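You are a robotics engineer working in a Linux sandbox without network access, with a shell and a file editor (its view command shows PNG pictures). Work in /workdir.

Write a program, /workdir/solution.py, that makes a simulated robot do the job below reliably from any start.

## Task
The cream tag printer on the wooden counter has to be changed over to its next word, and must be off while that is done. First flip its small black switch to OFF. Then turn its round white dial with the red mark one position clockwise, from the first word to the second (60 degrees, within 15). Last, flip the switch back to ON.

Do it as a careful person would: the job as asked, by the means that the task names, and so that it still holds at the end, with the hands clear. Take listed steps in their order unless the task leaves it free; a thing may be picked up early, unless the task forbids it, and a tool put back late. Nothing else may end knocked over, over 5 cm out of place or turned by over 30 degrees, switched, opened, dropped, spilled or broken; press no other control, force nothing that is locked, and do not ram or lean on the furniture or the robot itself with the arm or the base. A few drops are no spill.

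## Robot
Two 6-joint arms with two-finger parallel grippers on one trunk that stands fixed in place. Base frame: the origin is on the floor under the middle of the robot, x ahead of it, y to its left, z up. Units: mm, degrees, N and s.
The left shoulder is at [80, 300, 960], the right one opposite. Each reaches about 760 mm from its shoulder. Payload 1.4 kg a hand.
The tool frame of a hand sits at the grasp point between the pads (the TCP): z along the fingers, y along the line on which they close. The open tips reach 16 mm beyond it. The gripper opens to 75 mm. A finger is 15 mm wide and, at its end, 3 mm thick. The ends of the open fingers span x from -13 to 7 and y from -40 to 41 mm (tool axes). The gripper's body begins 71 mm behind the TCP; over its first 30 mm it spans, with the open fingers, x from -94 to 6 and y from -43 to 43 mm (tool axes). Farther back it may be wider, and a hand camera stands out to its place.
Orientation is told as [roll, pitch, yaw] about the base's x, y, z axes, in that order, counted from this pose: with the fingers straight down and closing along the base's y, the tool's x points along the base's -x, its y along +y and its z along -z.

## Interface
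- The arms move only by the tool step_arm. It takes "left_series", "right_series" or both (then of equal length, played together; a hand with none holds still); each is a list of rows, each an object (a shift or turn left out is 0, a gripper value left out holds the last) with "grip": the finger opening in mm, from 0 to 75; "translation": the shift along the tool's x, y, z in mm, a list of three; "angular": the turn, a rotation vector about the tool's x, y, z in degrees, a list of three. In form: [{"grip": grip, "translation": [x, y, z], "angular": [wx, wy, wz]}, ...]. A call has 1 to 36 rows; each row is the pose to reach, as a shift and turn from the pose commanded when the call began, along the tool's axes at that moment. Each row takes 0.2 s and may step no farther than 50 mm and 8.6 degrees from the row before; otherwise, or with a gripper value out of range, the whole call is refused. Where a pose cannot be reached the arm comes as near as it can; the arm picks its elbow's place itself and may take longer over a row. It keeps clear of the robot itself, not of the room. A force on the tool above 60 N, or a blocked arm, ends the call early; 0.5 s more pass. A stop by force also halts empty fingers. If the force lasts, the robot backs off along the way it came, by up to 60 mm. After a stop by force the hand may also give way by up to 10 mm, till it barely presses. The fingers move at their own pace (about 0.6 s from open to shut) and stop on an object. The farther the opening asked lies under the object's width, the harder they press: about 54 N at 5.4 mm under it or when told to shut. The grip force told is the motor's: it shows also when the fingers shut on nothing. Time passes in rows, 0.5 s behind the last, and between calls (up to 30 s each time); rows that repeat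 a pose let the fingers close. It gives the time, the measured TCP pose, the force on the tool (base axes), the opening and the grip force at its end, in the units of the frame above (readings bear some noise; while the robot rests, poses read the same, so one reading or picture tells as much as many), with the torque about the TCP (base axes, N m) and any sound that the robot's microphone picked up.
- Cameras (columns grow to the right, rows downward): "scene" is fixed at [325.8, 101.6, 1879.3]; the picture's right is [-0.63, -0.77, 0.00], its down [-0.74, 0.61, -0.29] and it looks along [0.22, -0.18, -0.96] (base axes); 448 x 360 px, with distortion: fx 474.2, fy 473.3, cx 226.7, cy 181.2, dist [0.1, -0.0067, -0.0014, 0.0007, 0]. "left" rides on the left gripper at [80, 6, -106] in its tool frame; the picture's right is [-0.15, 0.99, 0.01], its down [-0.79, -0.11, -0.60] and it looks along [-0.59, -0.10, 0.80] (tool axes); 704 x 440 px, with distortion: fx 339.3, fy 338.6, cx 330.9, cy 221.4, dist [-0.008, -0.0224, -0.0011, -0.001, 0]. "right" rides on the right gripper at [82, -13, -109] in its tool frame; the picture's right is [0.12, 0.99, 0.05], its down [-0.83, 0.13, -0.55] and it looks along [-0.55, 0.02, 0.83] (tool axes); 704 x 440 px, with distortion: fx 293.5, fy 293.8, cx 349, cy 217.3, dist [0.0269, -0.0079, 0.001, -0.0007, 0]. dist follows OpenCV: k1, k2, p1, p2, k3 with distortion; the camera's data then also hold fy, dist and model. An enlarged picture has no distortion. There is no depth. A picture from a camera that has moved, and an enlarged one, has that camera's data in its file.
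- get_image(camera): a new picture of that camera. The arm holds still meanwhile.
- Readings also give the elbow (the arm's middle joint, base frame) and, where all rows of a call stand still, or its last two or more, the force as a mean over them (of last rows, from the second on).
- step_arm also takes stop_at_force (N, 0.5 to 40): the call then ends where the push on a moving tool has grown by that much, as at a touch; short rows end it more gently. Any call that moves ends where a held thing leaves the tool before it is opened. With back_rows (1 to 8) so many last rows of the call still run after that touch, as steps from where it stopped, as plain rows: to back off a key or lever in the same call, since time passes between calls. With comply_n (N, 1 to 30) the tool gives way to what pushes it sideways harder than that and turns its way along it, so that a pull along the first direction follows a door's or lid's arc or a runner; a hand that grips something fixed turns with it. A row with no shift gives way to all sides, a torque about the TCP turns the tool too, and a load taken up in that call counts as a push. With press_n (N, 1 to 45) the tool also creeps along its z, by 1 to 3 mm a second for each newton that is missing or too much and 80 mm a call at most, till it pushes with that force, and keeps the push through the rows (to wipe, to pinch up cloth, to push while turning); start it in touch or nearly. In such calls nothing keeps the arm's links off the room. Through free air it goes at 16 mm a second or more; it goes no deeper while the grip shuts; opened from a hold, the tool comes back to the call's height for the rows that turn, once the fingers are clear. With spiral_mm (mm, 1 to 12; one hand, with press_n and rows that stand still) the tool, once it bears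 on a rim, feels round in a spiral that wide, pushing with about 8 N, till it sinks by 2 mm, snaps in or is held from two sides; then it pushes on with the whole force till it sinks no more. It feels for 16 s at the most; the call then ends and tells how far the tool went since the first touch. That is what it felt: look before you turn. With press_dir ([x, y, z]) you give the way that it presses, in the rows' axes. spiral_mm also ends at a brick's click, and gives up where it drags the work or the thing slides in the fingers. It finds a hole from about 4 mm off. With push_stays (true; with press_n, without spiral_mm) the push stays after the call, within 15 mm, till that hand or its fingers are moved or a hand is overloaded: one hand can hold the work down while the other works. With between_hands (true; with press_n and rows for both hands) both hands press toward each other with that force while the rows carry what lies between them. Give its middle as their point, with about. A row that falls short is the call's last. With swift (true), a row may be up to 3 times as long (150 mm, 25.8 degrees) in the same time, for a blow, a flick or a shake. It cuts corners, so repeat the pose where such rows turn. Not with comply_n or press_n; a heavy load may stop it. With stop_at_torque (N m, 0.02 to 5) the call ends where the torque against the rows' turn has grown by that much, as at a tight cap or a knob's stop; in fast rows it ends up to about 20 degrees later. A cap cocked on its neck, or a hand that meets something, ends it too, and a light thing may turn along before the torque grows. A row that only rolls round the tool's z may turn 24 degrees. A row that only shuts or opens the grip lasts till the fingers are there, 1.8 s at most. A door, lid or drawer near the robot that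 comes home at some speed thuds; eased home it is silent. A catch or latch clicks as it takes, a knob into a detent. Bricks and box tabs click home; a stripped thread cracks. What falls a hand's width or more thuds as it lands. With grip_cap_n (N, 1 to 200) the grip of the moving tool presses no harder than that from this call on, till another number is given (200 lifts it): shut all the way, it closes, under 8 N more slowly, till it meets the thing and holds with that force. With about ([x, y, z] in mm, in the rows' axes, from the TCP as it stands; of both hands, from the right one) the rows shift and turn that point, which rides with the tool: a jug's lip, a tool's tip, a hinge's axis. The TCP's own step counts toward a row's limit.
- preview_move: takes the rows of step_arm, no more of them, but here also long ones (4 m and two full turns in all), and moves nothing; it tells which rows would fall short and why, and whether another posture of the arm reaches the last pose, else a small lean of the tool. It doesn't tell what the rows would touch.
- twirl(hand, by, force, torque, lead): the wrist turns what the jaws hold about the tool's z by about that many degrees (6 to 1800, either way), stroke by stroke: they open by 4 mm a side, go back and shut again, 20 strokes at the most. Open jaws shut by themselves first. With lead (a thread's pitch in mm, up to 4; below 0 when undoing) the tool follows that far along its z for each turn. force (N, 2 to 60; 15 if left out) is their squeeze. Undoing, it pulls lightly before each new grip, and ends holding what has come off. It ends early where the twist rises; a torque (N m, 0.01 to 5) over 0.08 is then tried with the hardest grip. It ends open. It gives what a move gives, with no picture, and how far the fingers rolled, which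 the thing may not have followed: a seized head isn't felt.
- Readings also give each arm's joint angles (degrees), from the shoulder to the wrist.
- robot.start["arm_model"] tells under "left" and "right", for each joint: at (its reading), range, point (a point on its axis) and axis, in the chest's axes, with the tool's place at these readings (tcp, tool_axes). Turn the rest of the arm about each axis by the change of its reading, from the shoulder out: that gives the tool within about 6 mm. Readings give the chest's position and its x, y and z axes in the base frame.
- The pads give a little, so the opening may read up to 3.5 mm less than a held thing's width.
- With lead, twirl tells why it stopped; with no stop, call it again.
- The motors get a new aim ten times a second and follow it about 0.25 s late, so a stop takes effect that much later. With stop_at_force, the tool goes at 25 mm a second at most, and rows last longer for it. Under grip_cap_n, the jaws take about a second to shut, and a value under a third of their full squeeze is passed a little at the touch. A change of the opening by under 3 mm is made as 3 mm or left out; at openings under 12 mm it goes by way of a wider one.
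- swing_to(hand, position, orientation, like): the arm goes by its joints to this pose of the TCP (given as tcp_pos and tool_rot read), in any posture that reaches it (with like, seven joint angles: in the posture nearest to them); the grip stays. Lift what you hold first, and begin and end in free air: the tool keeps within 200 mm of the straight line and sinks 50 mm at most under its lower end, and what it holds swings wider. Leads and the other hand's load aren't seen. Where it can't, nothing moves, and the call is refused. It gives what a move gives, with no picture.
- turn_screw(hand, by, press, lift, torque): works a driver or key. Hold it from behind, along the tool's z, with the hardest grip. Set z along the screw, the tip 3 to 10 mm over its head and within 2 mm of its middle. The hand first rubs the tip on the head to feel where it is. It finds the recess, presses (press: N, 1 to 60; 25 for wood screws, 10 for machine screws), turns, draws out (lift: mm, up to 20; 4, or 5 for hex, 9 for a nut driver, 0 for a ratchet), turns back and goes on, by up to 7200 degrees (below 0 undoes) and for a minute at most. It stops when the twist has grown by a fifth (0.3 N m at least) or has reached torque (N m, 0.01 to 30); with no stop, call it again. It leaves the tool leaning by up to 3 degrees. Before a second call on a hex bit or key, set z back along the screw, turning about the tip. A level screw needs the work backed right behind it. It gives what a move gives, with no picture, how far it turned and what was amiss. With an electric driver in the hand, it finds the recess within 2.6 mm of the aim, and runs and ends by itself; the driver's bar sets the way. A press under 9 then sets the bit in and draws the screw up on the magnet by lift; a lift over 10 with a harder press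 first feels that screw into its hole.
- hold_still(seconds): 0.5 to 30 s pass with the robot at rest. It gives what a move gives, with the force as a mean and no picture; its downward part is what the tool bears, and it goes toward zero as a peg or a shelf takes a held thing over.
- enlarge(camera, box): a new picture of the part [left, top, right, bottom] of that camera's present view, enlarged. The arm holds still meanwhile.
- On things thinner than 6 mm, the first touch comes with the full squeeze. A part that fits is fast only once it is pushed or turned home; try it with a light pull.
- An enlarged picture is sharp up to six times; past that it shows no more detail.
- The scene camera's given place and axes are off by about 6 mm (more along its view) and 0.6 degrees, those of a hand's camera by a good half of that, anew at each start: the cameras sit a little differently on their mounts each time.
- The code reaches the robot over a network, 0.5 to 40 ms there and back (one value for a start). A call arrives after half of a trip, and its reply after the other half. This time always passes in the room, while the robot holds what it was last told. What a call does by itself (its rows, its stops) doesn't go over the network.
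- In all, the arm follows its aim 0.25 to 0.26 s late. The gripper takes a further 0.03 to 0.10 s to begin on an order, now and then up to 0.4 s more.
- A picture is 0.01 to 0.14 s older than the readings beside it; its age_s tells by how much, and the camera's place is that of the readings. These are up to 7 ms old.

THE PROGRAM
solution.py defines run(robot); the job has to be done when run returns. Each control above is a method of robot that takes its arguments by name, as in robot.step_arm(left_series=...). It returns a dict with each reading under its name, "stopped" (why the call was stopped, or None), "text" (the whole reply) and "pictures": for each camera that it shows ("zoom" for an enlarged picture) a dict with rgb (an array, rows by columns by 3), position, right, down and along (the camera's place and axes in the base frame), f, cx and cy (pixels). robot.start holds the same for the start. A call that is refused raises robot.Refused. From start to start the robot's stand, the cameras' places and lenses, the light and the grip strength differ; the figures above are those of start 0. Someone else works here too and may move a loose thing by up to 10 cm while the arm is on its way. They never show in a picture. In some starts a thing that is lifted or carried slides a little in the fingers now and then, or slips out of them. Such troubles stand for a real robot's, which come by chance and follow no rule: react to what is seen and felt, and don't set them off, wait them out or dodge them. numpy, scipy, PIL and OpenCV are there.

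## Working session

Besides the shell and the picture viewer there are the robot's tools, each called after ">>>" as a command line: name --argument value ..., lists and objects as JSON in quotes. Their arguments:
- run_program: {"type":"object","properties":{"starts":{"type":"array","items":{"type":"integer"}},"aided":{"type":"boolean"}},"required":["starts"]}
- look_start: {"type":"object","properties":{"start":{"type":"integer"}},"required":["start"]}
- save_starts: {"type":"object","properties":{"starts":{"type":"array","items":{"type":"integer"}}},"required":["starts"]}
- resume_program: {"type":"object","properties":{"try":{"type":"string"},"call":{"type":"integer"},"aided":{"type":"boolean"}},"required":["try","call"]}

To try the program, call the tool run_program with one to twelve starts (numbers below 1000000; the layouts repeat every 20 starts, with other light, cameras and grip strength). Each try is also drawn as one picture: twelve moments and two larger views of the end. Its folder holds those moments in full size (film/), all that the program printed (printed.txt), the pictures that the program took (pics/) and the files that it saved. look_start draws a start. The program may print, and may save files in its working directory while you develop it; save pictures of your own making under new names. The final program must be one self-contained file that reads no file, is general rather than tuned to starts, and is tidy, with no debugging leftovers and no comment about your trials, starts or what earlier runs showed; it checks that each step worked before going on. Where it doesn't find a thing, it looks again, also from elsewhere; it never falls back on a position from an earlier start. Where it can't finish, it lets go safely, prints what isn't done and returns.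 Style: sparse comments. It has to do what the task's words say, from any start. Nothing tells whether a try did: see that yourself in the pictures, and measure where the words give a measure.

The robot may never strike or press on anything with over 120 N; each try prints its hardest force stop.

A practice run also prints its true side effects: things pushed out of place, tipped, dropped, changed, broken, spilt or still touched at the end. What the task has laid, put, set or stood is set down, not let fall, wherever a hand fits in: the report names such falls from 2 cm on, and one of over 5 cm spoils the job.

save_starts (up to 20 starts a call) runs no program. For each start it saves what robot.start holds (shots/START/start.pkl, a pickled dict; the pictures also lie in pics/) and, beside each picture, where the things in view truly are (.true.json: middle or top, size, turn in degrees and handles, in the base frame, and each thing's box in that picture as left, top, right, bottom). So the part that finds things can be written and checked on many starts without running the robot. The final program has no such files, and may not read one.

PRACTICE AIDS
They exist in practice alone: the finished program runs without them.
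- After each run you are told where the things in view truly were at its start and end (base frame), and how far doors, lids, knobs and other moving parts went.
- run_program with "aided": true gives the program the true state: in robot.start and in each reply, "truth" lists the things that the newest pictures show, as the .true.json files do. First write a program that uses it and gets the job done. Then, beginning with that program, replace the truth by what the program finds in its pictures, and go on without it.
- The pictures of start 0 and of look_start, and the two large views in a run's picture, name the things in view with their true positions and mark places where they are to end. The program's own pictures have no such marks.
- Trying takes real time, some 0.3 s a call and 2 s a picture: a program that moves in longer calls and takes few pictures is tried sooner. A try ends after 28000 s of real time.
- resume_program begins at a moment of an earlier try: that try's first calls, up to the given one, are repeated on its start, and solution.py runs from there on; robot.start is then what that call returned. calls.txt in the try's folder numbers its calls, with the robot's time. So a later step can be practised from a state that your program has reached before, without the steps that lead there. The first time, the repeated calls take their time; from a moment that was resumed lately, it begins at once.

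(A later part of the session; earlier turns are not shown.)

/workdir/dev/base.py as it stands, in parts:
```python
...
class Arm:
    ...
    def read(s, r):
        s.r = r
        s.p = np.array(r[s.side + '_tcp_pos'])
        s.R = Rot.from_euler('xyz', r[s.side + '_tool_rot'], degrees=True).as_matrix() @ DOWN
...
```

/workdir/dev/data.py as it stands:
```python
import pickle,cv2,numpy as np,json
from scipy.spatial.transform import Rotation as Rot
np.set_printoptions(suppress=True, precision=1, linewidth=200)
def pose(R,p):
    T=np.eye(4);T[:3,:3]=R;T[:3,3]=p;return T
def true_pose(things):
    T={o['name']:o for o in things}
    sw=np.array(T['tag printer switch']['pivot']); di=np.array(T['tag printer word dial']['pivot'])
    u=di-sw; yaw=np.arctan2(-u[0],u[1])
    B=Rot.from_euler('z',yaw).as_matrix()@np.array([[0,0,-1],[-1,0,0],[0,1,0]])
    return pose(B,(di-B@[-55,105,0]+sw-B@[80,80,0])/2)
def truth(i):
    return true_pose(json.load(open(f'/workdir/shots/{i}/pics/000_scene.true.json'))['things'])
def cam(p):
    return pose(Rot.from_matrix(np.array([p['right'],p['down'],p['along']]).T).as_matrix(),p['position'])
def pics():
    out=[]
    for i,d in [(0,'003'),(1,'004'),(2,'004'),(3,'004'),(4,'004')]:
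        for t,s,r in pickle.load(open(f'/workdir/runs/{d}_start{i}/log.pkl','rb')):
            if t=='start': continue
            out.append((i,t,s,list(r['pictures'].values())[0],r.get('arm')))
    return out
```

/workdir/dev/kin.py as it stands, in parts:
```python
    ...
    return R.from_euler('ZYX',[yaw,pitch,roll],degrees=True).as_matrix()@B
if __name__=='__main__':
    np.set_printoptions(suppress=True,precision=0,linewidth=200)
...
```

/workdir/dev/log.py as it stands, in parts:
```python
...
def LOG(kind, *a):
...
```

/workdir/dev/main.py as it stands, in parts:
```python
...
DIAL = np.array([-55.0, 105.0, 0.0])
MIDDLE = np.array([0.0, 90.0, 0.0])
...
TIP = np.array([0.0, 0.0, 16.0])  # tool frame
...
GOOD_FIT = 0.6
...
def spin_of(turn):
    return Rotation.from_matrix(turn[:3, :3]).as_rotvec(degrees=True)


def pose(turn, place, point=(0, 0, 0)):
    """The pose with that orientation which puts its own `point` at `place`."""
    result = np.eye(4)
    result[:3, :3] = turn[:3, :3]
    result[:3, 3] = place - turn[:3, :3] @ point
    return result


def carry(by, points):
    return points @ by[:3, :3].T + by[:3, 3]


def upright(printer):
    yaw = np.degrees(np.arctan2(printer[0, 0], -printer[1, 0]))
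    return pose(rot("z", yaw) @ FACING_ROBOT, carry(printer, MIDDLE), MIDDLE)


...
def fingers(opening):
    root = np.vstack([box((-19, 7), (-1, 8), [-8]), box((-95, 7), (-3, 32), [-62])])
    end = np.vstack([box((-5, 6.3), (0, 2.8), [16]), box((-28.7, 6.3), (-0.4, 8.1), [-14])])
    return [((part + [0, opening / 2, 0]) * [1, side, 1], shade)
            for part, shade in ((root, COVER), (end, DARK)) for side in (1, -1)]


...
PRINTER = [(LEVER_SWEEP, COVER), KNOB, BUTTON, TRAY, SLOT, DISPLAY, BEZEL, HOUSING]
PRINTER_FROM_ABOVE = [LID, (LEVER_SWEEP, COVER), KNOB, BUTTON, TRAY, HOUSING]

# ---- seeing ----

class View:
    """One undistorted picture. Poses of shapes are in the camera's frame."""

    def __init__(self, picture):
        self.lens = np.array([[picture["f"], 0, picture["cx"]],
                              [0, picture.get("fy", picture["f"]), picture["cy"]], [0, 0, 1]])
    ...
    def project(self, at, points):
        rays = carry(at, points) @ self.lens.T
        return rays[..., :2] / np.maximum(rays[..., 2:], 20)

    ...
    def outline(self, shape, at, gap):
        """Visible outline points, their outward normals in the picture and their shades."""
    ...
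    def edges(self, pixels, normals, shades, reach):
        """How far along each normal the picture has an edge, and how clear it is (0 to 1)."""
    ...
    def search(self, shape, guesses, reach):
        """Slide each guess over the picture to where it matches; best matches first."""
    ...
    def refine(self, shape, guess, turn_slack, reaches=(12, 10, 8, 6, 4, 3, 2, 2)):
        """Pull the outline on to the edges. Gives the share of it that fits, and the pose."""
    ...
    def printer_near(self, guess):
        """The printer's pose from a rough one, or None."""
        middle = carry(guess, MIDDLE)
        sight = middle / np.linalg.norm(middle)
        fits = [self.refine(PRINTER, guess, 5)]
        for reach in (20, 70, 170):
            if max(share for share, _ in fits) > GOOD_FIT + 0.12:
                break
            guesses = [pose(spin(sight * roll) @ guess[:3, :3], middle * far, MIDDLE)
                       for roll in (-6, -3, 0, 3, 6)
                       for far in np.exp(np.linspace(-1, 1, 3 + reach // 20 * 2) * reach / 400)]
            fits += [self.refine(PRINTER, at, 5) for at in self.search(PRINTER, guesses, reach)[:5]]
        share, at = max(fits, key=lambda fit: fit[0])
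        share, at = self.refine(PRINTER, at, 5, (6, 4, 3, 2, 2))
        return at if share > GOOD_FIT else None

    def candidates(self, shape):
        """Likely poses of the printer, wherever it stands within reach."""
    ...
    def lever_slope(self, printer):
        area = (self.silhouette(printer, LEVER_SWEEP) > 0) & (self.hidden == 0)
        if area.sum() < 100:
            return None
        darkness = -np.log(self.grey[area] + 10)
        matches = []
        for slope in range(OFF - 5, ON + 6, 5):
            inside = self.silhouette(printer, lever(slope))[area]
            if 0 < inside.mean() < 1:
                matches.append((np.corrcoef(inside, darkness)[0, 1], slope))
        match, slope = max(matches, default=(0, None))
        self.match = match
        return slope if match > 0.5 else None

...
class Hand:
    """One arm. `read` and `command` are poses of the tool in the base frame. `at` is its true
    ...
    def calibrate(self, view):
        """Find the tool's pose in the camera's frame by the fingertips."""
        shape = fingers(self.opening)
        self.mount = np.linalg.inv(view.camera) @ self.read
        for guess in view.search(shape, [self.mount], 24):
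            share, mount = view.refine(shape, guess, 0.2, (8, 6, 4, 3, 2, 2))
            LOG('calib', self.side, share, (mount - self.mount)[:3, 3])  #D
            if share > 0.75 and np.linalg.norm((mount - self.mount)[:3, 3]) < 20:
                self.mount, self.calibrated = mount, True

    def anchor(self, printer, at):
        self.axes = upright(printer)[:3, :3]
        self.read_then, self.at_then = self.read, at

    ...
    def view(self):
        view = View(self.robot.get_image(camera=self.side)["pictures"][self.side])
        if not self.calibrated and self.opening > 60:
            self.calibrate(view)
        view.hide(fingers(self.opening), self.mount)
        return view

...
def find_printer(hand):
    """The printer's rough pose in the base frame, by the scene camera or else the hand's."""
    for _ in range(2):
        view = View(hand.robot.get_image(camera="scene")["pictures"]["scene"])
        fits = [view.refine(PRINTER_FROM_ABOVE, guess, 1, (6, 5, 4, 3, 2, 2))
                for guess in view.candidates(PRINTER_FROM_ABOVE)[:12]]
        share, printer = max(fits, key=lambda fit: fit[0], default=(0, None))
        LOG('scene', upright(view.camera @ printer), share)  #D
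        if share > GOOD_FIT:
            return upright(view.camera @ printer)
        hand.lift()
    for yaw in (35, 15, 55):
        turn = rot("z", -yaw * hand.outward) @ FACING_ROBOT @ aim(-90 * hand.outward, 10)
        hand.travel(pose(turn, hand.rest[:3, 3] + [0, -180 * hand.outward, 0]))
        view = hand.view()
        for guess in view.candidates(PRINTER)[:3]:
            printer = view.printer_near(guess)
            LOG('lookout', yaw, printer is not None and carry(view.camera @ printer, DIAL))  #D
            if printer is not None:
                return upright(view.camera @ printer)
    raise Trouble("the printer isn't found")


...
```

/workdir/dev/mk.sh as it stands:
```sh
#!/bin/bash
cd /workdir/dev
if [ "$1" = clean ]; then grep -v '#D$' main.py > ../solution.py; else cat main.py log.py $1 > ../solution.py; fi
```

View /workdir/runs/006_start0/film.png

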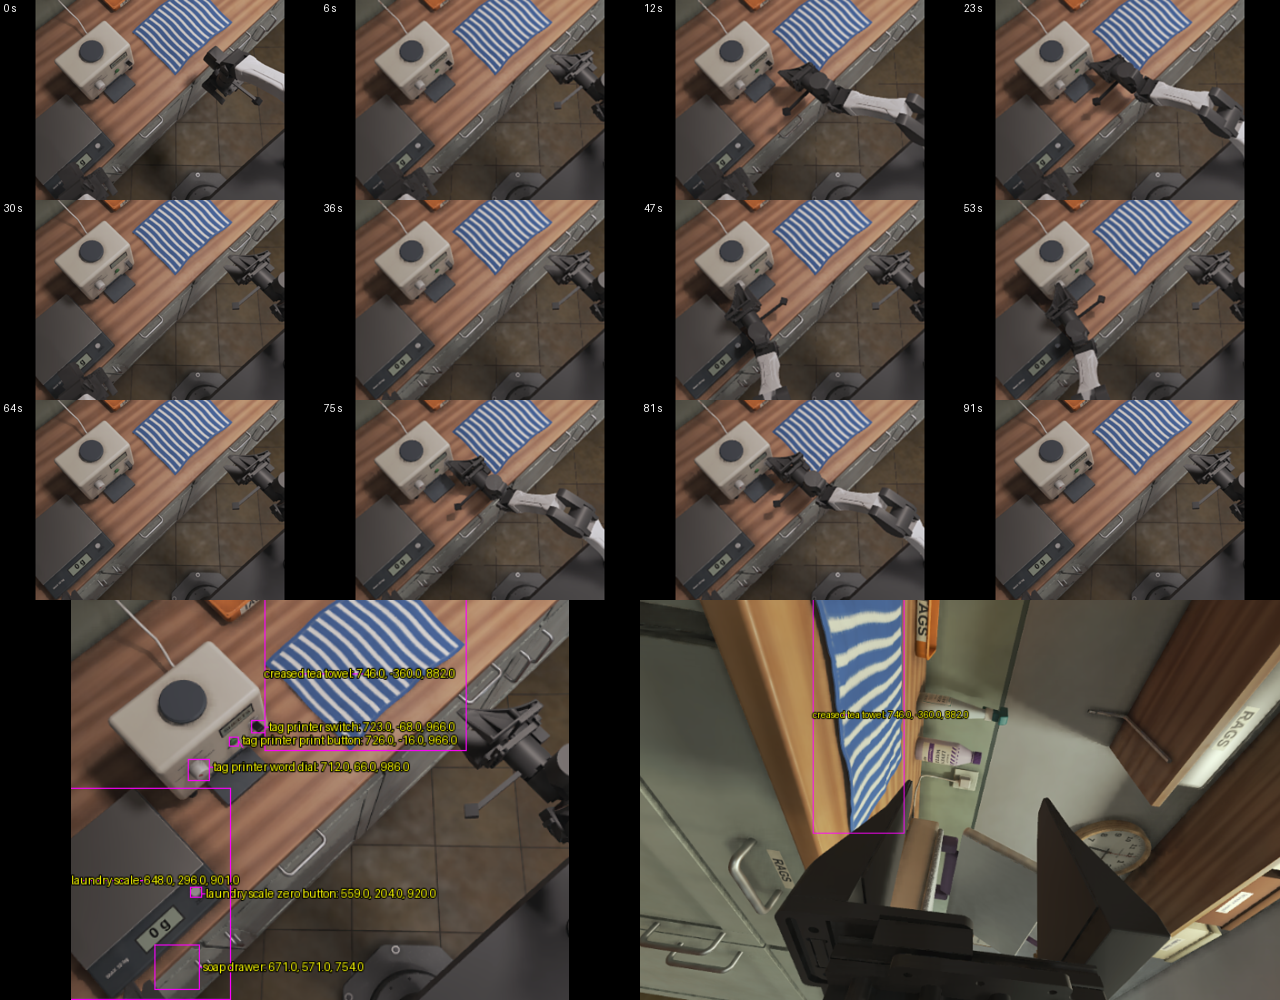

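```bash
cd /workdir/dev && export OMP_NUM_THREADS=1 && cat ../runs/006_start0/pics/001_scene.json && cat > t_scene.py <<'EOF'
import data,pickle,time,sys,json,glob,numpy as np
from PIL import Image
from main import *
def load(path):
    p=json.load(open(path[:-4]+'.json')); p['rgb']=np.array(Image.open(path).convert('RGB')); return p
def draw(v,shape,at,name):
    pts,nrm,sh=v.outline(shape,at,3); px=v.project(at,pts)
    off,cl=v.edges(px,nrm,sh,2)
    S=5; c=px.mean(0).astype(int); x0,y0=max(c[0]-90,0),max(c[1]-90,0)
    im=cv2.resize(np.clip(v.rgb*1.3,0,255).astype('u1')[y0:y0+180,x0:x0+180],None,fx=S,fy=S,interpolation=cv2.INTER_CUBIC)
    for p,o,k in zip(px,off,cl):
        cv2.circle(im,tuple(((p-[x0,y0]+.5)*S).astype(int)),2,(0,255,0) if abs(o)<1 and k>.3 else ((255,0,0) if k>.3 else (0,0,255)),-1)
    Image.fromarray(im).save(name)
if __name__=='__main__':
  for path in sys.argv[1:]:
    v=View(load(path)); t0=time.time()
    fits=sorted([v.refine(PRINTER_FROM_ABOVE,g,1,(6,5,4,3,2,2)) for g in v.candidates(PRINTER_FROM_ABOVE)[:12]],key=lambda f:-f[0])
    best=fits[0][1]
    false=[s for s,a in fits if np.linalg.norm(carry(a,MIDDLE)-carry(best,MIDDLE))>40]
    print(path,round(fits[0][0],2),carry(v.camera@best,DIAL),'false',round(max(false,default=0),2),round(time.time()-t0,1))
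    draw(v,PRINTER_FROM_ABOVE,best,'/tmp/sc.png')
EOF
python t_scene.py ../runs/006_start1/pics/*scene.png ../runs/006_start0/pics/*scene.png
```

```text
{"position": [325.8, 101.6, 1879.3], "right": [-0.6346, -0.7728, 0.0], "down": [-0.7397, 0.6075, -0.2895], "along": [0.2237, -0.1837, -0.9572], "f": 474.2, "cx": 226.7, "cy": 181.2, "fy": 473.3, "dist": [0.1, -0.0067, -0.0014, 0.0007, 0], "model": "radial", "age_s": 0.108}../runs/006_start1/pics/000_scene.png 0.72 [753.1  36.5 977.7] false 0.29 0.6
../runs/006_start1/pics/001_scene.png 0.72 [753.4  36.3 974.9] false 0.27 0.6
../runs/006_start1/pics/036_scene.png 0.71 [753.4  36.3 975. ] false 0.28 0.5
../runs/006_start1/pics/067_scene.png 0.63 [754.3  36.5 978.5] false 0.28 0.5
../runs/006_start0/pics/000_scene.png 0.67 [727.5  63.7 993.9] false 0.34 0.5
../runs/006_start0/pics/001_scene.png 0.68 [727.   63.9 994.7] false 0.35 0.6
../runs/006_start0/pics/035_scene.png 0.7 [727.5  63.8 993.9] false 0.35 0.6
../runs/006_start0/pics/065_scene.png 0.61 [728.9  64.1 994.1] false 0.36 0.6
```

View /tmp/sc.png

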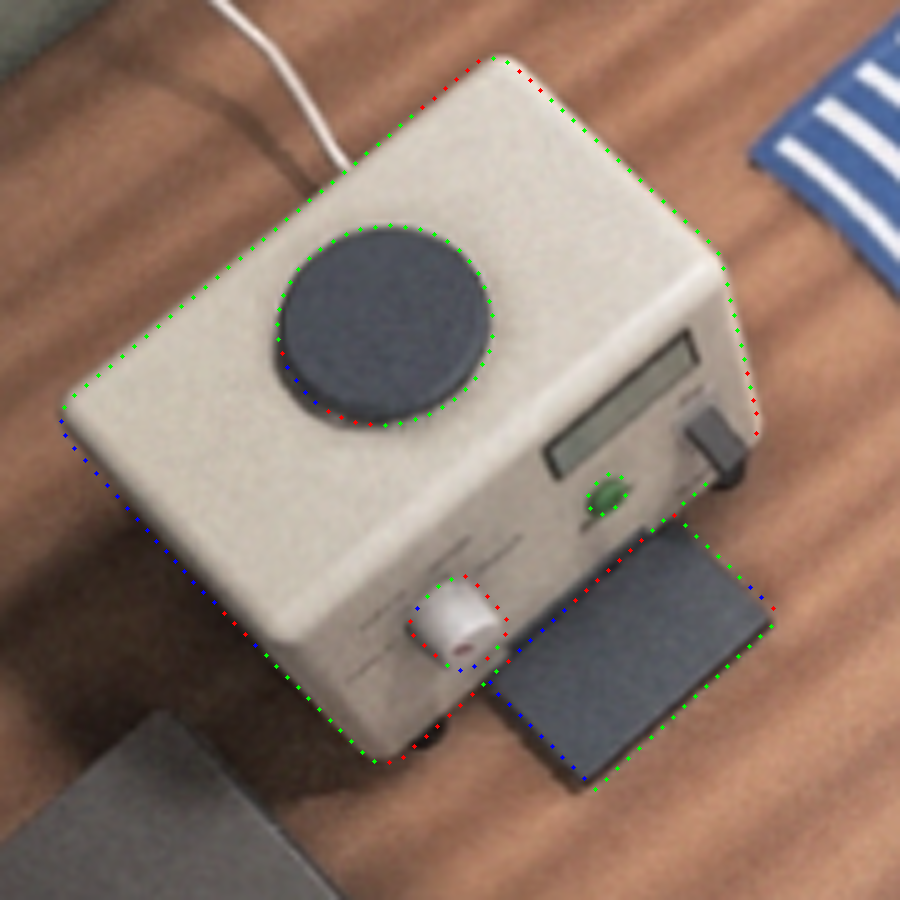

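>>> save_starts --starts '[100,101,102,103,104,105,106,107,108,109,110,111,112,113,114,115,116,117,118,119]'

```text
shots/100: start.pkl, pics/000_scene.true.json, pics/000_right.true.json, pics/000_left.true.json
shots/101: start.pkl, pics/000_scene.true.json, pics/000_right.true.json, pics/000_left.true.json
shots/102: start.pkl, pics/000_scene.true.json, pics/000_right.true.json, pics/000_left.true.json
shots/103: start.pkl, pics/000_scene.true.json, pics/000_right.true.json, pics/000_left.true.json
shots/104: start.pkl, pics/000_scene.true.json, pics/000_right.true.json, pics/000_left.true.json
shots/105: start.pkl, pics/000_scene.true.json, pics/000_right.true.json, pics/000_left.true.json
shots/106: start.pkl, pics/000_scene.true.json, pics/000_right.true.json, pics/000_left.true.json
shots/107: start.pkl, pics/000_scene.true.json, pics/000_right.true.json, pics/000_left.true.json
shots/108: start.pkl, pics/000_scene.true.json, pics/000_right.true.json, pics/000_left.true.json
shots/109: start.pkl, pics/000_scene.true.json, pics/000_right.true.json, pics/000_left.true.json
shots/110: start.pkl, pics/000_scene.true.json, pics/000_right.true.json, pics/000_left.true.json
shots/111: start.pkl, pics/000_scene.true.json, pics/000_right.true.json, pics/000_left.true.json
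shots/112: start.pkl, pics/000_scene.true.json, pics/000_right.true.json, pics/000_left.true.json
shots/113: start.pkl, pics/000_scene.true.json, pics/000_right.true.json, pics/000_left.true.json
shots/114: start.pkl, pics/000_scene.true.json, pics/000_right.true.json, pics/000_left.true.json
shots/115: start.pkl, pics/000_scene.true.json, pics/000_right.true.json, pics/000_left.true.json
shots/116: start.pkl, pics/000_scene.true.json, pics/000_right.true.json, pics/000_left.true.json
shots/117: start.pkl, pics/000_scene.true.json, pics/000_right.true.json, pics/000_left.true.json
shots/118: start.pkl, pics/000_scene.true.json, pics/000_right.true.json, pics/000_left.true.json
shots/119: start.pkl, pics/000_scene.true.json, pics/000_right.true.json, pics/000_left.true.json
```

>>> save_starts --starts '[120,121,122,123,124,125,126,127,128,129,130,131,132,133,134,135,136,137,138,139]'

```text
shots/120: start.pkl, pics/000_scene.true.json, pics/000_right.true.json, pics/000_left.true.json
shots/121: start.pkl, pics/000_scene.true.json, pics/000_right.true.json, pics/000_left.true.json
shots/122: start.pkl, pics/000_scene.true.json, pics/000_right.true.json, pics/000_left.true.json
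shots/123: start.pkl, pics/000_scene.true.json, pics/000_right.true.json, pics/000_left.true.json
shots/124: start.pkl, pics/000_scene.true.json, pics/000_right.true.json, pics/000_left.true.json
shots/125: start.pkl, pics/000_scene.true.json, pics/000_right.true.json, pics/000_left.true.json
shots/126: start.pkl, pics/000_scene.true.json, pics/000_right.true.json, pics/000_left.true.json
shots/127: start.pkl, pics/000_scene.true.json, pics/000_right.true.json, pics/000_left.true.json
shots/128: start.pkl, pics/000_scene.true.json, pics/000_right.true.json, pics/000_left.true.json
shots/129: start.pkl, pics/000_scene.true.json, pics/000_right.true.json, pics/000_left.true.json
shots/130: start.pkl, pics/000_scene.true.json, pics/000_right.true.json, pics/000_left.true.json
shots/131: start.pkl, pics/000_scene.true.json, pics/000_right.true.json, pics/000_left.true.json
shots/132: start.pkl, pics/000_scene.true.json, pics/000_right.true.json, pics/000_left.true.json
shots/133: start.pkl, pics/000_scene.true.json, pics/000_right.true.json, pics/000_left.true.json
shots/134: start.pkl, pics/000_scene.true.json, pics/000_right.true.json, pics/000_left.true.json
shots/135: start.pkl, pics/000_scene.true.json, pics/000_right.true.json, pics/000_left.true.json
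shots/136: start.pkl, pics/000_scene.true.json, pics/000_right.true.json, pics/000_left.true.json
shots/137: start.pkl, pics/000_scene.true.json, pics/000_right.true.json, pics/000_left.true.json
shots/138: start.pkl, pics/000_scene.true.json, pics/000_right.true.json, pics/000_left.true.json
shots/139: start.pkl, pics/000_scene.true.json, pics/000_right.true.json, pics/000_left.true.json
```

```bash
cd /workdir/dev && export OMP_NUM_THREADS=1 && cat > t_scene_all.py <<'EOF'
import data,pickle,time,sys,glob,numpy as np
import main
from main import *
cal=[]
main.LOG=lambda *a: cal.append(a)
class R: pass
for i in sorted(int(d.split('/')[-1]) for d in glob.glob('../shots/*')):
    s=pickle.load(open(f'../shots/{i}/start.pkl','rb'))
    v=View(s['pictures']['scene']);T=data.truth(i)
    fits=sorted([v.refine(PRINTER_FROM_ABOVE,g,1,(6,5,4,3,2,2)) for g in v.candidates(PRINTER_FROM_ABOVE)[:12]],key=lambda f:-f[0])
    best=fits[0][1];P=upright(v.camera@best)
    err=lambda a: carry(v.camera@a,MIDDLE)-carry(T,MIDDLE)
    false=[s_ for s_,a in fits if np.linalg.norm(err(a))>45]
    r=R();r.start=s;cal.clear();hs=[Hand(r,'left'),Hand(r,'right')]
    print(i,'share %.2f'%fits[0][0],'err',err(best),'yaw %.1f'%spin_of(P@np.linalg.inv(T))[2],'false %.2f'%max(false,default=0),'bright %d'%v.grey.mean(),'cal',[(round(c[2],2),c[3]) for c in cal], carry(T,MIDDLE))
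EOF
python t_scene_all.py
```

```text
0 share 0.67 err [ 7.1 -2.3  7.8] yaw 1.7 false 0.34 bright 78 cal [(np.float64(1.0), array([ 0.6, -3.2, -0.2])), (np.float64(1.0), array([ 0.2, -1.1,  5.1]))] [726.5  11.5 971. ]
1 share 0.72 err [ -5.6 -12.4  -1.3] yaw 1.4 false 0.29 bright 76 cal [(np.float64(1.0), array([ 1.9,  2.3, -3.2])), (np.float64(1.0), array([-0.5, -0.6, -1. ]))] [757.6  -6.  964. ]
2 share 0.83 err [  0.7 -15.6  -2.5] yaw -0.6 false 0.18 bright 93 cal [(np.float64(1.0), array([ 3.3, -0. , -2.2])), (np.float64(1.0), array([ 1.9, -0.5,  5.1]))] [719.9 -11.6 968. ]
3 share 0.82 err [ -0.1   3.4 -16.4] yaw -0.6 false 0.36 bright 86 cal [(np.float64(1.0), array([ 0.3, -1.8,  2.8])), (np.float64(0.99), array([ 1.5,  3.3, -2.9]))] [704.8   9.  974. ]
4 share 0.68 err [ 4.2  1.5 -2.4] yaw -1.5 false 0.23 bright 91 cal [(np.float64(1.0), array([-1.2,  2.8, -1.2])), (np.float64(0.99), array([-0.6,  2. , -4.2]))] [706.1 -92.  963. ]
5 share 0.84 err [11.   5.4 -8.4] yaw -1.4 false 0.23 bright 106 cal [(np.float64(1.0), array([-4.3,  1.7,  6.9])), (np.float64(1.0), array([-1.3,  2. ,  3.7]))] [704.9  18.  966. ]
6 share 0.81 err [7.5 2.  6.7] yaw 0.5 false 0.35 bright 95 cal [(np.float64(0.99), array([-2.8, -0.1, -1.7])), (np.float64(0.97), array([-1.2, -1.5, -2.7]))] [712.7  65.4 971. ]
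7 share 0.68 err [ -7.5   5.1 -21.3] yaw 1.8 false 0.32 bright 95 cal [(np.float64(1.0), array([ 1.5, -2.3,  2.7])), (np.float64(0.99), array([-2.4,  0.6,  0.4]))] [719.3  20.  968. ]
8 share 0.77 err [-2.9  1.3  6.7] yaw 0.6 false 0.30 bright 90 cal [(np.float64(0.98), array([-1.2,  3.2, -3.2])), (np.float64(1.0), array([-1.3, -1.2,  4.1]))] [729.   9. 972.]
9 share 0.79 err [  6.    2.7 -11.2] yaw -0.9 false 0.38 bright 79 cal [(np.float64(1.0), array([-0.3,  3.1, -6.9])), (np.float64(1.0), array([0.6, 0.3, 0.2]))] [707.  48. 977.]
10 share 0.70 err [23.   0.9  3.9] yaw -2.4 false 0.27 bright 86 cal [(np.float64(0.99), array([ 5.4, -0.7,  3.2])), (np.float64(0.93), array([ 0.2,  1.8, -4.4]))] [673.1  49.  962. ]
11 share 0.90 err [-2.1  4.7 -3.8] yaw 0.6 false 0.32 bright 85 cal [(np.float64(0.94), array([-0.9,  1.5, -1. ])), (np.float64(0.95), array([-2.4,  2.1,  2.2]))] [710.7  86.9 965. ]
12 share 0.80 err [11.3  0.1  6.2] yaw 0.3 false 0.34 bright 114 cal [(np.float64(1.0), array([ 0.3,  1.7, -7.4])), (np.float64(1.0), array([-1.8,  2.3,  5.9]))] [699.8 -34.  979. ]
13 share 0.73 err [15.8  2.9 -4.3] yaw -1.6 false 0.15 bright 93 cal [(np.float64(0.99), array([-0.6, -1.3,  2.7])), (np.float64(0.93), array([ 0.7, -3.3,  6.6]))] [715.3  78.  974. ]
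14 share 0.75 err [12.9 -7.7  2.1] yaw 0.6 false 0.38 bright 88 cal [(np.float64(1.0), array([2.3, 1. , 0.9])), (np.float64(0.99), array([-1.2,  2.6,  0.3]))] [700.6 -82.  965. ]
15 share 0.72 err [-1.4 -3.9  8.1] yaw 1.8 false 0.30 bright 88 cal [(np.float64(1.0), array([-0.6, -3.5,  3.3])), (np.float64(0.98), array([-1.8, -1.6, -3.2]))] [687.1  42.5 969. ]
16 share 0.73 err [ -1.6 -10.7   1.4] yaw 0.2 false 0.29 bright 109 cal [(np.float64(1.0), array([ 4.2, -0. ,  4.9])), (np.float64(0.95), array([0.3, 3.2, 4.7]))] [704.7  92.4 963. ]
17 share 0.83 err [0.6 9.9 6.2] yaw -0.2 false 0.21 bright 100 cal [(np.float64(1.0), array([-5.7, -4.3,  0.5])), (np.float64(0.98), array([-0.2,  0.8, -5.5]))] [705.  -8. 979.]
18 share 0.83 err [ -1.2 -10.2 -16.9] yaw -1.7 false 0.25 bright 105 cal [(np.float64(1.0), array([ 5.6,  0.1, -5.8])), (np.float64(1.0), array([ 0.8, -1.6, -0.9]))] [721.3  75.  977. ]
19 share 0.78 err [  0.4 -15.8   1. ] yaw 0.4 false 0.35 bright 92 cal [(np.float64(0.99), array([ 2.5, -1. , -4.8])), (np.float64(1.0), array([ 0.8, -1.9,  1.7]))] [711.  -73.5 973. ]
100 share 0.78 err [ 1.9 -5.6  0.8] yaw 1.8 false 0.21 bright 110 cal [(np.float64(0.99), array([ 3.4,  0.1, -4.1])), (np.float64(1.0), array([-3. ,  2.6, -3. ]))] [726.5  11.5 971. ]
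101 share 0.71 err [ 1.4 -8.5 -8.2] yaw 0.6 false 0.25 bright 106 cal [(np.float64(1.0), array([ 0.5, -1.7, -0.4])), (np.float64(1.0), array([-0.3, -2.1, -7.8]))] [757.6  -6.  964. ]
102 share 0.84 err [ 10.4  -4.6 -10. ] yaw -1.3 false 0.28 bright 91 cal [(np.float64(1.0), array([-4. ,  0.4, -2.3])), (np.float64(1.0), array([-3.4, -2.9, -6.2]))] [719.9 -11.6 968. ]
103 share 0.86 err [-1.6 16.1  2.1] yaw 0.1 false 0.00 bright 96 cal [(np.float64(1.0), array([-0.5,  1.1, -3.3])), (np.float64(0.99), array([-0.2,  0.7,  6. ]))] [704.8   9.  974. ]
104 share 0.82 err [-9.4  8.3 -6.4] yaw -2.0 false 0.37 bright 105 cal [(np.float64(0.98), array([ 1.8,  2.6, -2. ])), (np.float64(0.99), array([-2.1,  2.4, -6.1]))] [706.1 -92.  963. ]
105 share 0.71 err [-0.4 -1.7 -3. ] yaw -1.3 false 0.22 bright 106 cal [(np.float64(0.99), array([ 0.6,  2.9, -2.5])), (np.float64(1.0), array([-3.4, -0.7, -1.3]))] [704.9  18.  966. ]
106 share 0.82 err [ 4.   6.4 -3.1] yaw 0.3 false 0.00 bright 85 cal [(np.float64(1.0), array([-2.2,  1. , -1.1])), (np.float64(0.99), array([-1.9,  0.9, -2. ]))] [712.7  65.4 971. ]
107 share 0.73 err [ 8.5 -5.   3.4] yaw 1.9 false 0.17 bright 103 cal [(np.float64(0.99), array([-2.5,  3.4, -3.1])), (np.float64(0.97), array([-2. , -0.5, -6.7]))] [719.3  20.  968. ]
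108 share 0.80 err [-0.8  5.3 -8.3] yaw 0.8 false 0.00 bright 83 cal [(np.float64(0.99), array([ 0.9, -2.3, -1.3])), (np.float64(1.0), array([ 0.2, -0.4,  5. ]))] [729.   9. 972.]
109 share 0.81 err [  2.2  -7.9 -10.4] yaw -1.0 false 0.42 bright 98 cal [(np.float64(1.0), array([-4.3,  1.7,  3.2])), (np.float64(1.0), array([-3.9,  2.9, -0.1]))] [707.  48. 977.]
110 share 0.70 err [  0.5  -4.8 -19.9] yaw -2.3 false 0.00 bright 91 cal [(np.float64(1.0), array([-0.6,  1.9, -2.2])), (np.float64(0.95), array([-1.5, -1.2, -1.4]))] [673.1  49.  962. ]
111 share 0.77 err [6.  3.8 0.3] yaw 0.7 false 0.00 bright 99 cal [(np.float64(0.99), array([-2.8, -2.6,  3. ])), (np.float64(0.94), array([-1.9,  3.7, -0.9]))] [710.7  86.9 965. ]
112 share 0.81 err [-3.7  6.2  4.9] yaw 0.5 false 0.43 bright 95 cal [(np.float64(0.56), array([ 1.4, -2.6,  2.1])), (np.float64(0.96), array([-0.7, -0.8,  2. ]))] [699.8 -34.  979. ]
113 share 0.75 err [ 11.    1.8 -11.3] yaw -1.8 false 0.31 bright 98 cal [(np.float64(0.92), array([-2. , -0.1,  2.3])), (np.float64(0.95), array([-2.2, -0. , -6.3]))] [715.3  78.  974. ]
114 share 0.68 err [-7.  -4.4 -6.5] yaw 0.4 false 0.00 bright 98 cal [(np.float64(0.51), array([-4.7, -2.3, -4.9])), (np.float64(1.0), array([-1.1, -0.1, -7. ]))] [700.6 -82.  965. ]
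115 share 0.72 err [-1.1 -6.2 -8.5] yaw 1.8 false 0.28 bright 103 cal [(np.float64(1.0), array([ 1.4,  1.6, -2.9])), (np.float64(1.0), array([-1.8,  0.1, -4.5]))] [687.1  42.5 969. ]
116 share 0.77 err [-11.6 -13.3  -8.8] yaw 0.9 false 0.00 bright 106 cal [(np.float64(0.96), array([-2.3,  0.7,  5.5])), (np.float64(0.97), array([-2.7,  2.9, -3.9]))] [704.7  92.4 963. ]
117 share 0.82 err [ -1.3  -1.7 -23.5] yaw -0.1 false 0.38 bright 92 cal [(np.float64(0.99), array([ 0.9, -0.8, -1.5])), (np.float64(1.0), array([-1.4, -0.9, -5.5]))] [705.  -8. 979.]
118 share 0.78 err [ -3.5  -6.7 -15.4] yaw -1.7 false 0.30 bright 87 cal [(np.float64(1.0), array([-1.3,  2.3,  2.7])), (np.float64(0.95), array([-1.5,  3.3, -0.4]))] [721.3  75.  977. ]
119 share 0.71 err [-7.1 -4.8  3.6] yaw 1.2 false 0.40 bright 99 cal [(np.float64(1.0), array([-1.9, -2.3, -5.1])), (np.float64(0.99), array([-1.3,  0.4, -5.5]))] [711.  -73.5 973. ]
120 share 0.76 err [ 4.  -1.1 -1.5] yaw 1.3 false 0.27 bright 82 cal [(np.float64(1.0), array([0.7, 1.9, 7.5])), (np.float64(1.0), array([-3. ,  0.4,  3.4]))] [726.5  11.5 971. ]
121 share 0.83 err [18.3 -2.  -2. ] yaw 1.7 false 0.29 bright 110 cal [(np.float64(1.0), array([-2.3,  3.6, -0.8])), (np.float64(1.0), array([-4.8,  0.9, -1.2]))] [757.6  -6.  964. ]
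122 share 0.82 err [ 5.7 10.2 10. ] yaw -0.2 false 0.00 bright 85 cal [(np.float64(1.0), array([-0.7,  1.6,  8.6])), (np.float64(0.99), array([-0.6,  1.9,  6.3]))] [719.9 -11.6 968. ]
123 share 0.77 err [-3.  -2.5 -3.3] yaw -0.3 false 0.18 bright 94 cal [(np.float64(0.98), array([-0.9,  3.1, -2.9])), (np.float64(1.0), array([-4.9,  3.4,  1.9]))] [704.8   9.  974. ]
124 share 0.76 err [ 1.8 -0.1 -6. ] yaw -1.4 false 0.31 bright 101 cal [(np.float64(0.97), array([3.5, 1.8, 6.7])), (np.float64(0.99), array([ 1.7,  0.3, -5.9]))] [706.1 -92.  963. ]
125 share 0.72 err [ 12.3 -11.4  -0.3] yaw -2.1 false 0.31 bright 96 cal [(np.float64(1.0), array([ 0.1,  0.9, -5.9])), (np.float64(0.99), array([-5.9, -1.1, -6.4]))] [704.9  18.  966. ]
126 share 0.83 err [-0.7  9.8 -4. ] yaw 0.8 false 0.36 bright 107 cal [(np.float64(1.0), array([2. , 1.6, 1.9])), (np.float64(1.0), array([ 0.9, -4.2,  2.4]))] [712.7  65.4 971. ]
127 share 0.74 err [  7.8 -11.  -14.5] yaw -2.7 false 0.27 bright 89 cal [(np.float64(0.99), array([-0.4,  0.4, -3.8])), (np.float64(1.0), array([-3. ,  0.3, -4.9]))] [719.3  20.  968. ]
128 share 0.83 err [-3.  -3.9 12.8] yaw 0.7 false 0.35 bright 94 cal [(np.float64(1.0), array([-0.9, -2.1, -0.8])), (np.float64(0.99), array([0.8, 0.6, 1.3]))] [729.   9. 972.]
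129 share 0.84 err [ -6.1   8.8 -13.7] yaw -0.4 false 0.00 bright 99 cal [(np.float64(0.99), array([ 2.4,  3.1, -2.9])), (np.float64(0.97), array([-0.9,  1. ,  4.6]))] [707.  48. 977.]
130 share 0.76 err [ -1.8 -10.6  -9.9] yaw -2.1 false 0.25 bright 85 cal [(np.float64(1.0), array([-1.4, -0.4,  4.3])), (np.float64(0.98), array([-2.4, -2.4, -5.6]))] [673.1  49.  962. ]
131 share 0.63 err [4.  0.2 3.9] yaw 1.0 false 0.00 bright 88 cal [(np.float64(0.93), array([-1.8, -0.6, -4. ])), (np.float64(0.95), array([-3.4,  0.9, -1. ]))] [710.7  86.9 965. ]
132 share 0.77 err [-1.1  6.7 -2.1] yaw 0.5 false 0.23 bright 84 cal [(np.float64(0.99), array([ 3.8, -1.7,  2.1])), (np.float64(0.99), array([-2.5, -0.3,  6.5]))] [699.8 -34.  979. ]
133 share 0.85 err [ 5.2  5.8 -3.6] yaw -1.3 false 0.00 bright 88 cal [(np.float64(0.86), array([-1.5,  4.3, -0.5])), (np.float64(0.99), array([-2.3,  3.5,  1.8]))] [715.3  78.  974. ]
134 share 0.79 err [ 4.8 -4.9 13.3] yaw 1.3 false 0.32 bright 74 cal [(np.float64(0.95), array([-1.8,  0. , -6.6])), (np.float64(0.99), array([-2.6,  3.4, -2.3]))] [700.6 -82.  965. ]
135 share 0.64 err [-0.1  8.3  3.3] yaw -2.2 false 0.00 bright 95 cal [(np.float64(0.98), array([ 0.4, -1.5, -1.4])), (np.float64(1.0), array([-2.4,  2.8,  5.6]))] [687.1  42.5 969. ]
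136 share 0.78 err [  1.4   7.7 -13.4] yaw 1.1 false 0.49 bright 84 cal [(np.float64(0.95), array([ 0.5, -0.7, -4.8])), (np.float64(0.98), array([-0.3, -3.7,  7.6]))] [704.7  92.4 963. ]
137 share 0.90 err [ 2.7  2.1 -5.9] yaw -0.6 false 0.24 bright 96 cal [(np.float64(0.98), array([-1.7,  4.1, -2.9])), (np.float64(1.0), array([-1.5,  0.2,  7.2]))] [705.  -8. 979.]
138 share 0.84 err [-4.6 -7.8  1.2] yaw -1.8 false 0.30 bright 105 cal [(np.float64(1.0), array([-0.5, -1. , -1.5])), (np.float64(0.95), array([ 0.6,  0.9, -2.4]))] [721.3  75.  977. ]
139 share 0.80 err [-3.2 -3.6 -4.4] yaw 0.6 false 0.19 bright 86 cal [(np.float64(0.97), array([-0.9, -0.3,  0.6])), (np.float64(0.54), array([-4.6, -0.5, -0.8]))] [711.  -73.5 973. ]
```

```bash
cd /workdir/dev && export OMP_NUM_THREADS=1 && cat > t_cal.py <<'EOF'
import data,pickle,sys,numpy as np,main
from main import *
from PIL import Image
main.LOG=lambda *a: None
class R: pass
ims=[]
for i,side in [(112,'left'),(114,'left'),(139,'right'),(133,'left')]:
    s=pickle.load(open(f'../shots/{i}/start.pkl','rb'));r=R();r.start=s
    h=Hand(r,side);v=View(s['pictures'][side]);shape=fingers(h.opening)
    m0=np.linalg.inv(v.camera)@h.read
    g=v.search(shape,[m0],24)[0];sh,at=v.refine(shape,g,0.2,(8,6,4,3,2,2))
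    pts,nrm,shd=v.outline(shape,at,3);px=v.project(at,pts);off,cl=v.edges(px,nrm,shd,2)
    im=np.clip(255*(v.rgb/255)**0.6,0,255).astype('u1').copy()
    for p,o,k in zip(px,off,cl):
        cv2.circle(im,tuple(p.round().astype(int)),1,(0,255,0) if abs(o)<1 and k>.3 else ((255,0,0) if k>.3 else (0,0,255)),-1)
    ims.append(im)
Image.fromarray(np.vstack([np.hstack(ims[:2]),np.hstack(ims[2:])])).save('/tmp/cal.png')
EOF
python t_cal.py
```

```text
(no output)
```

View /tmp/cal.png

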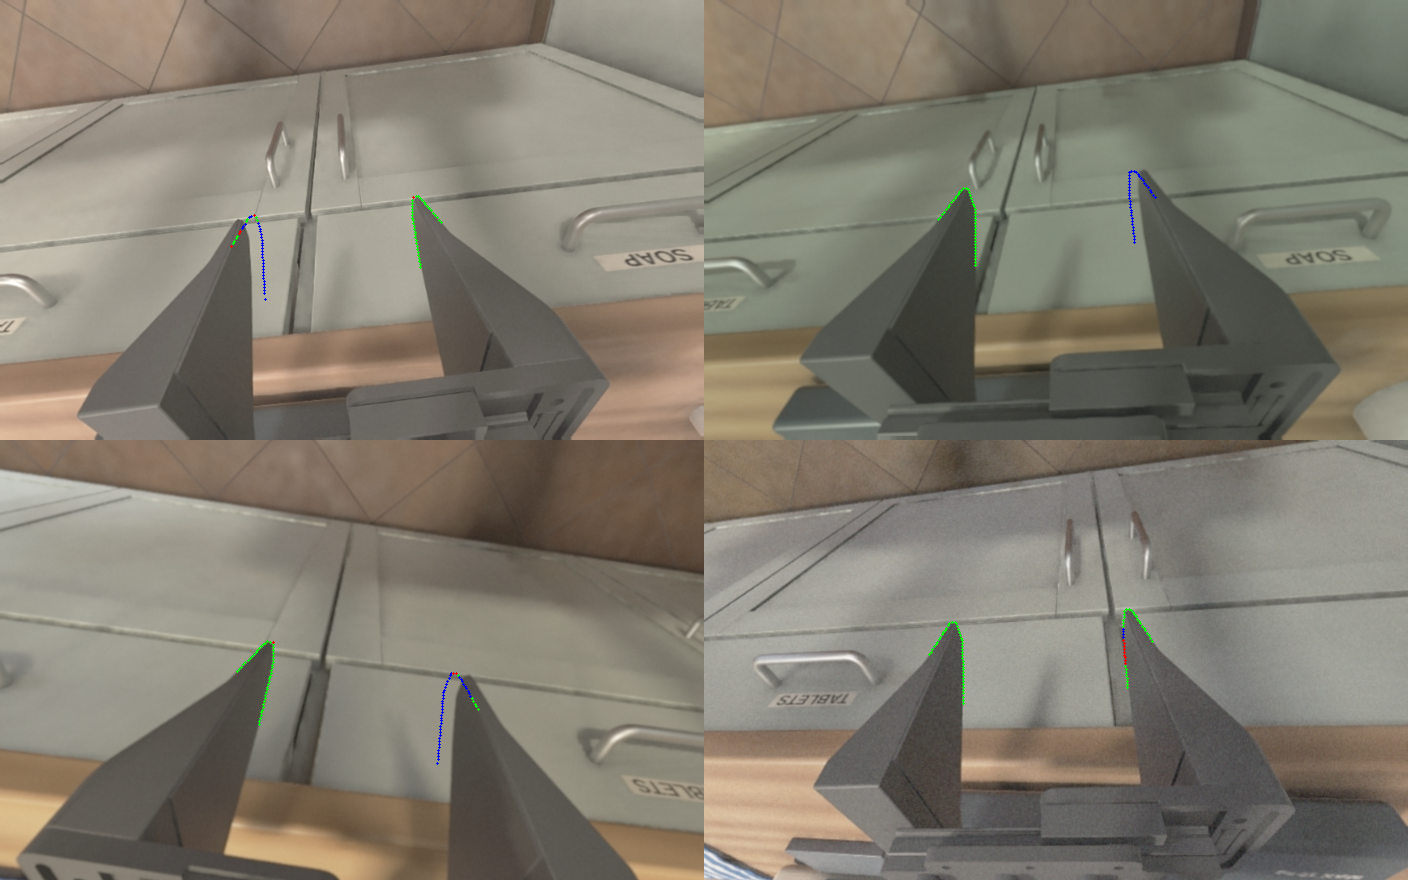

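```bash
cd /workdir/dev && export OMP_NUM_THREADS=1 && cp main.py main_006.py && python - <<'EOF'
s=open('main.py').read()
old=s[s.index('        shape = fingers(self.opening)\n        self.mount'):s.index('    def anchor(')]
new='''        shape = fingers(self.opening)
        self.mount = np.linalg.inv(view.camera) @ self.read
        guesses = [pose(self.mount, carry(self.mount, TIP) * far, TIP)
                   for far in np.linspace(0.82, 1.18, 19)]
        share, mount = best([view.refine(shape, guess, 0.2, (8, 6, 4, 3, 2, 2))
                             for guess in view.search(shape, guesses, 40)[:3]])
        LOG('calib', self.side, share, (mount - self.mount)[:3, 3])  #D
        if share > 0.75:
            self.mount, self.calibrated = mount, True

'''
s=s.replace(old,new)
s=s.replace('''# ---- seeing ----

''','''# ---- seeing ----

def best(matches):
    return max(matches, key=lambda match: match[0], default=(0, None))


''')
s=s.replace("share, at = max(fits, key=lambda fit: fit[0])\n        share, at = self.refine(PRINTER, at, 5, (6, 4, 3, 2, 2))","share, at = self.refine(PRINTER, best(fits)[1], 5, (6, 4, 3, 2, 2))")
s=s.replace("if max(share for share, _ in fits) > GOOD_FIT + 0.12:","if best(fits)[0] > GOOD_FIT + 0.12:")
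s=s.replace("match, slope = max(matches, default=(0, None))\n        self.match = match\n","match, slope = best(matches)\n        self.match = match  #D\n")
s=s.replace("share, printer = max(fits, key=lambda fit: fit[0], default=(0, None))","share, printer = best(fits)")
import re
s=re.sub(r"        self.dbg = .*\n","",s)
open('main.py','w').write(s)
EOF
cat > t_cal_all.py <<'EOF'
import data,pickle,time,sys,glob,numpy as np
import main
from main import *
cal=[]
main.LOG=lambda *a: cal.append(a)
class R: pass
t0=time.time()
for i in sorted(int(d.split('/')[-1]) for d in glob.glob('../shots/*')):
    s=pickle.load(open(f'../shots/{i}/start.pkl','rb'))
    r=R();r.start=s;hs=[Hand(r,'left'),Hand(r,'right')]
    for c in cal[-2:]:
        if c[2]<0.93 or abs(c[3]).max()>8: print(i,c)
print(np.std([c[3] for c in cal],axis=0),np.mean([c[3] for c in cal],axis=0),time.time()-t0)
EOF
python t_cal_all.py
```

```text
112 ('calib', 'left', np.float64(1.0), array([-0.8, -0.9, -9.9]))
113 ('calib', 'left', np.float64(0.9204545454545454), array([-2. , -0.1,  2.3]))
114 ('calib', 'left', np.float64(1.0), array([ -2.3,  -1.3, -13.1]))
122 ('calib', 'left', np.float64(1.0), array([-0.7,  1.6,  8.6]))
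133 ('calib', 'left', np.float64(0.8620689655172413), array([-1.5,  4.3, -0.5]))
139 ('calib', 'right', np.float64(0.9813084112149533), array([ -2.2,   0. , -11. ]))
[2.1 2.  4.4] [-0.8  0.4 -0.7] 5.781654357910156
```

```bash
cd /workdir/dev && ./mk.sh && python -c "import ast;ast.parse(open('../solution.py').read())"
```

```text
(no output)
```

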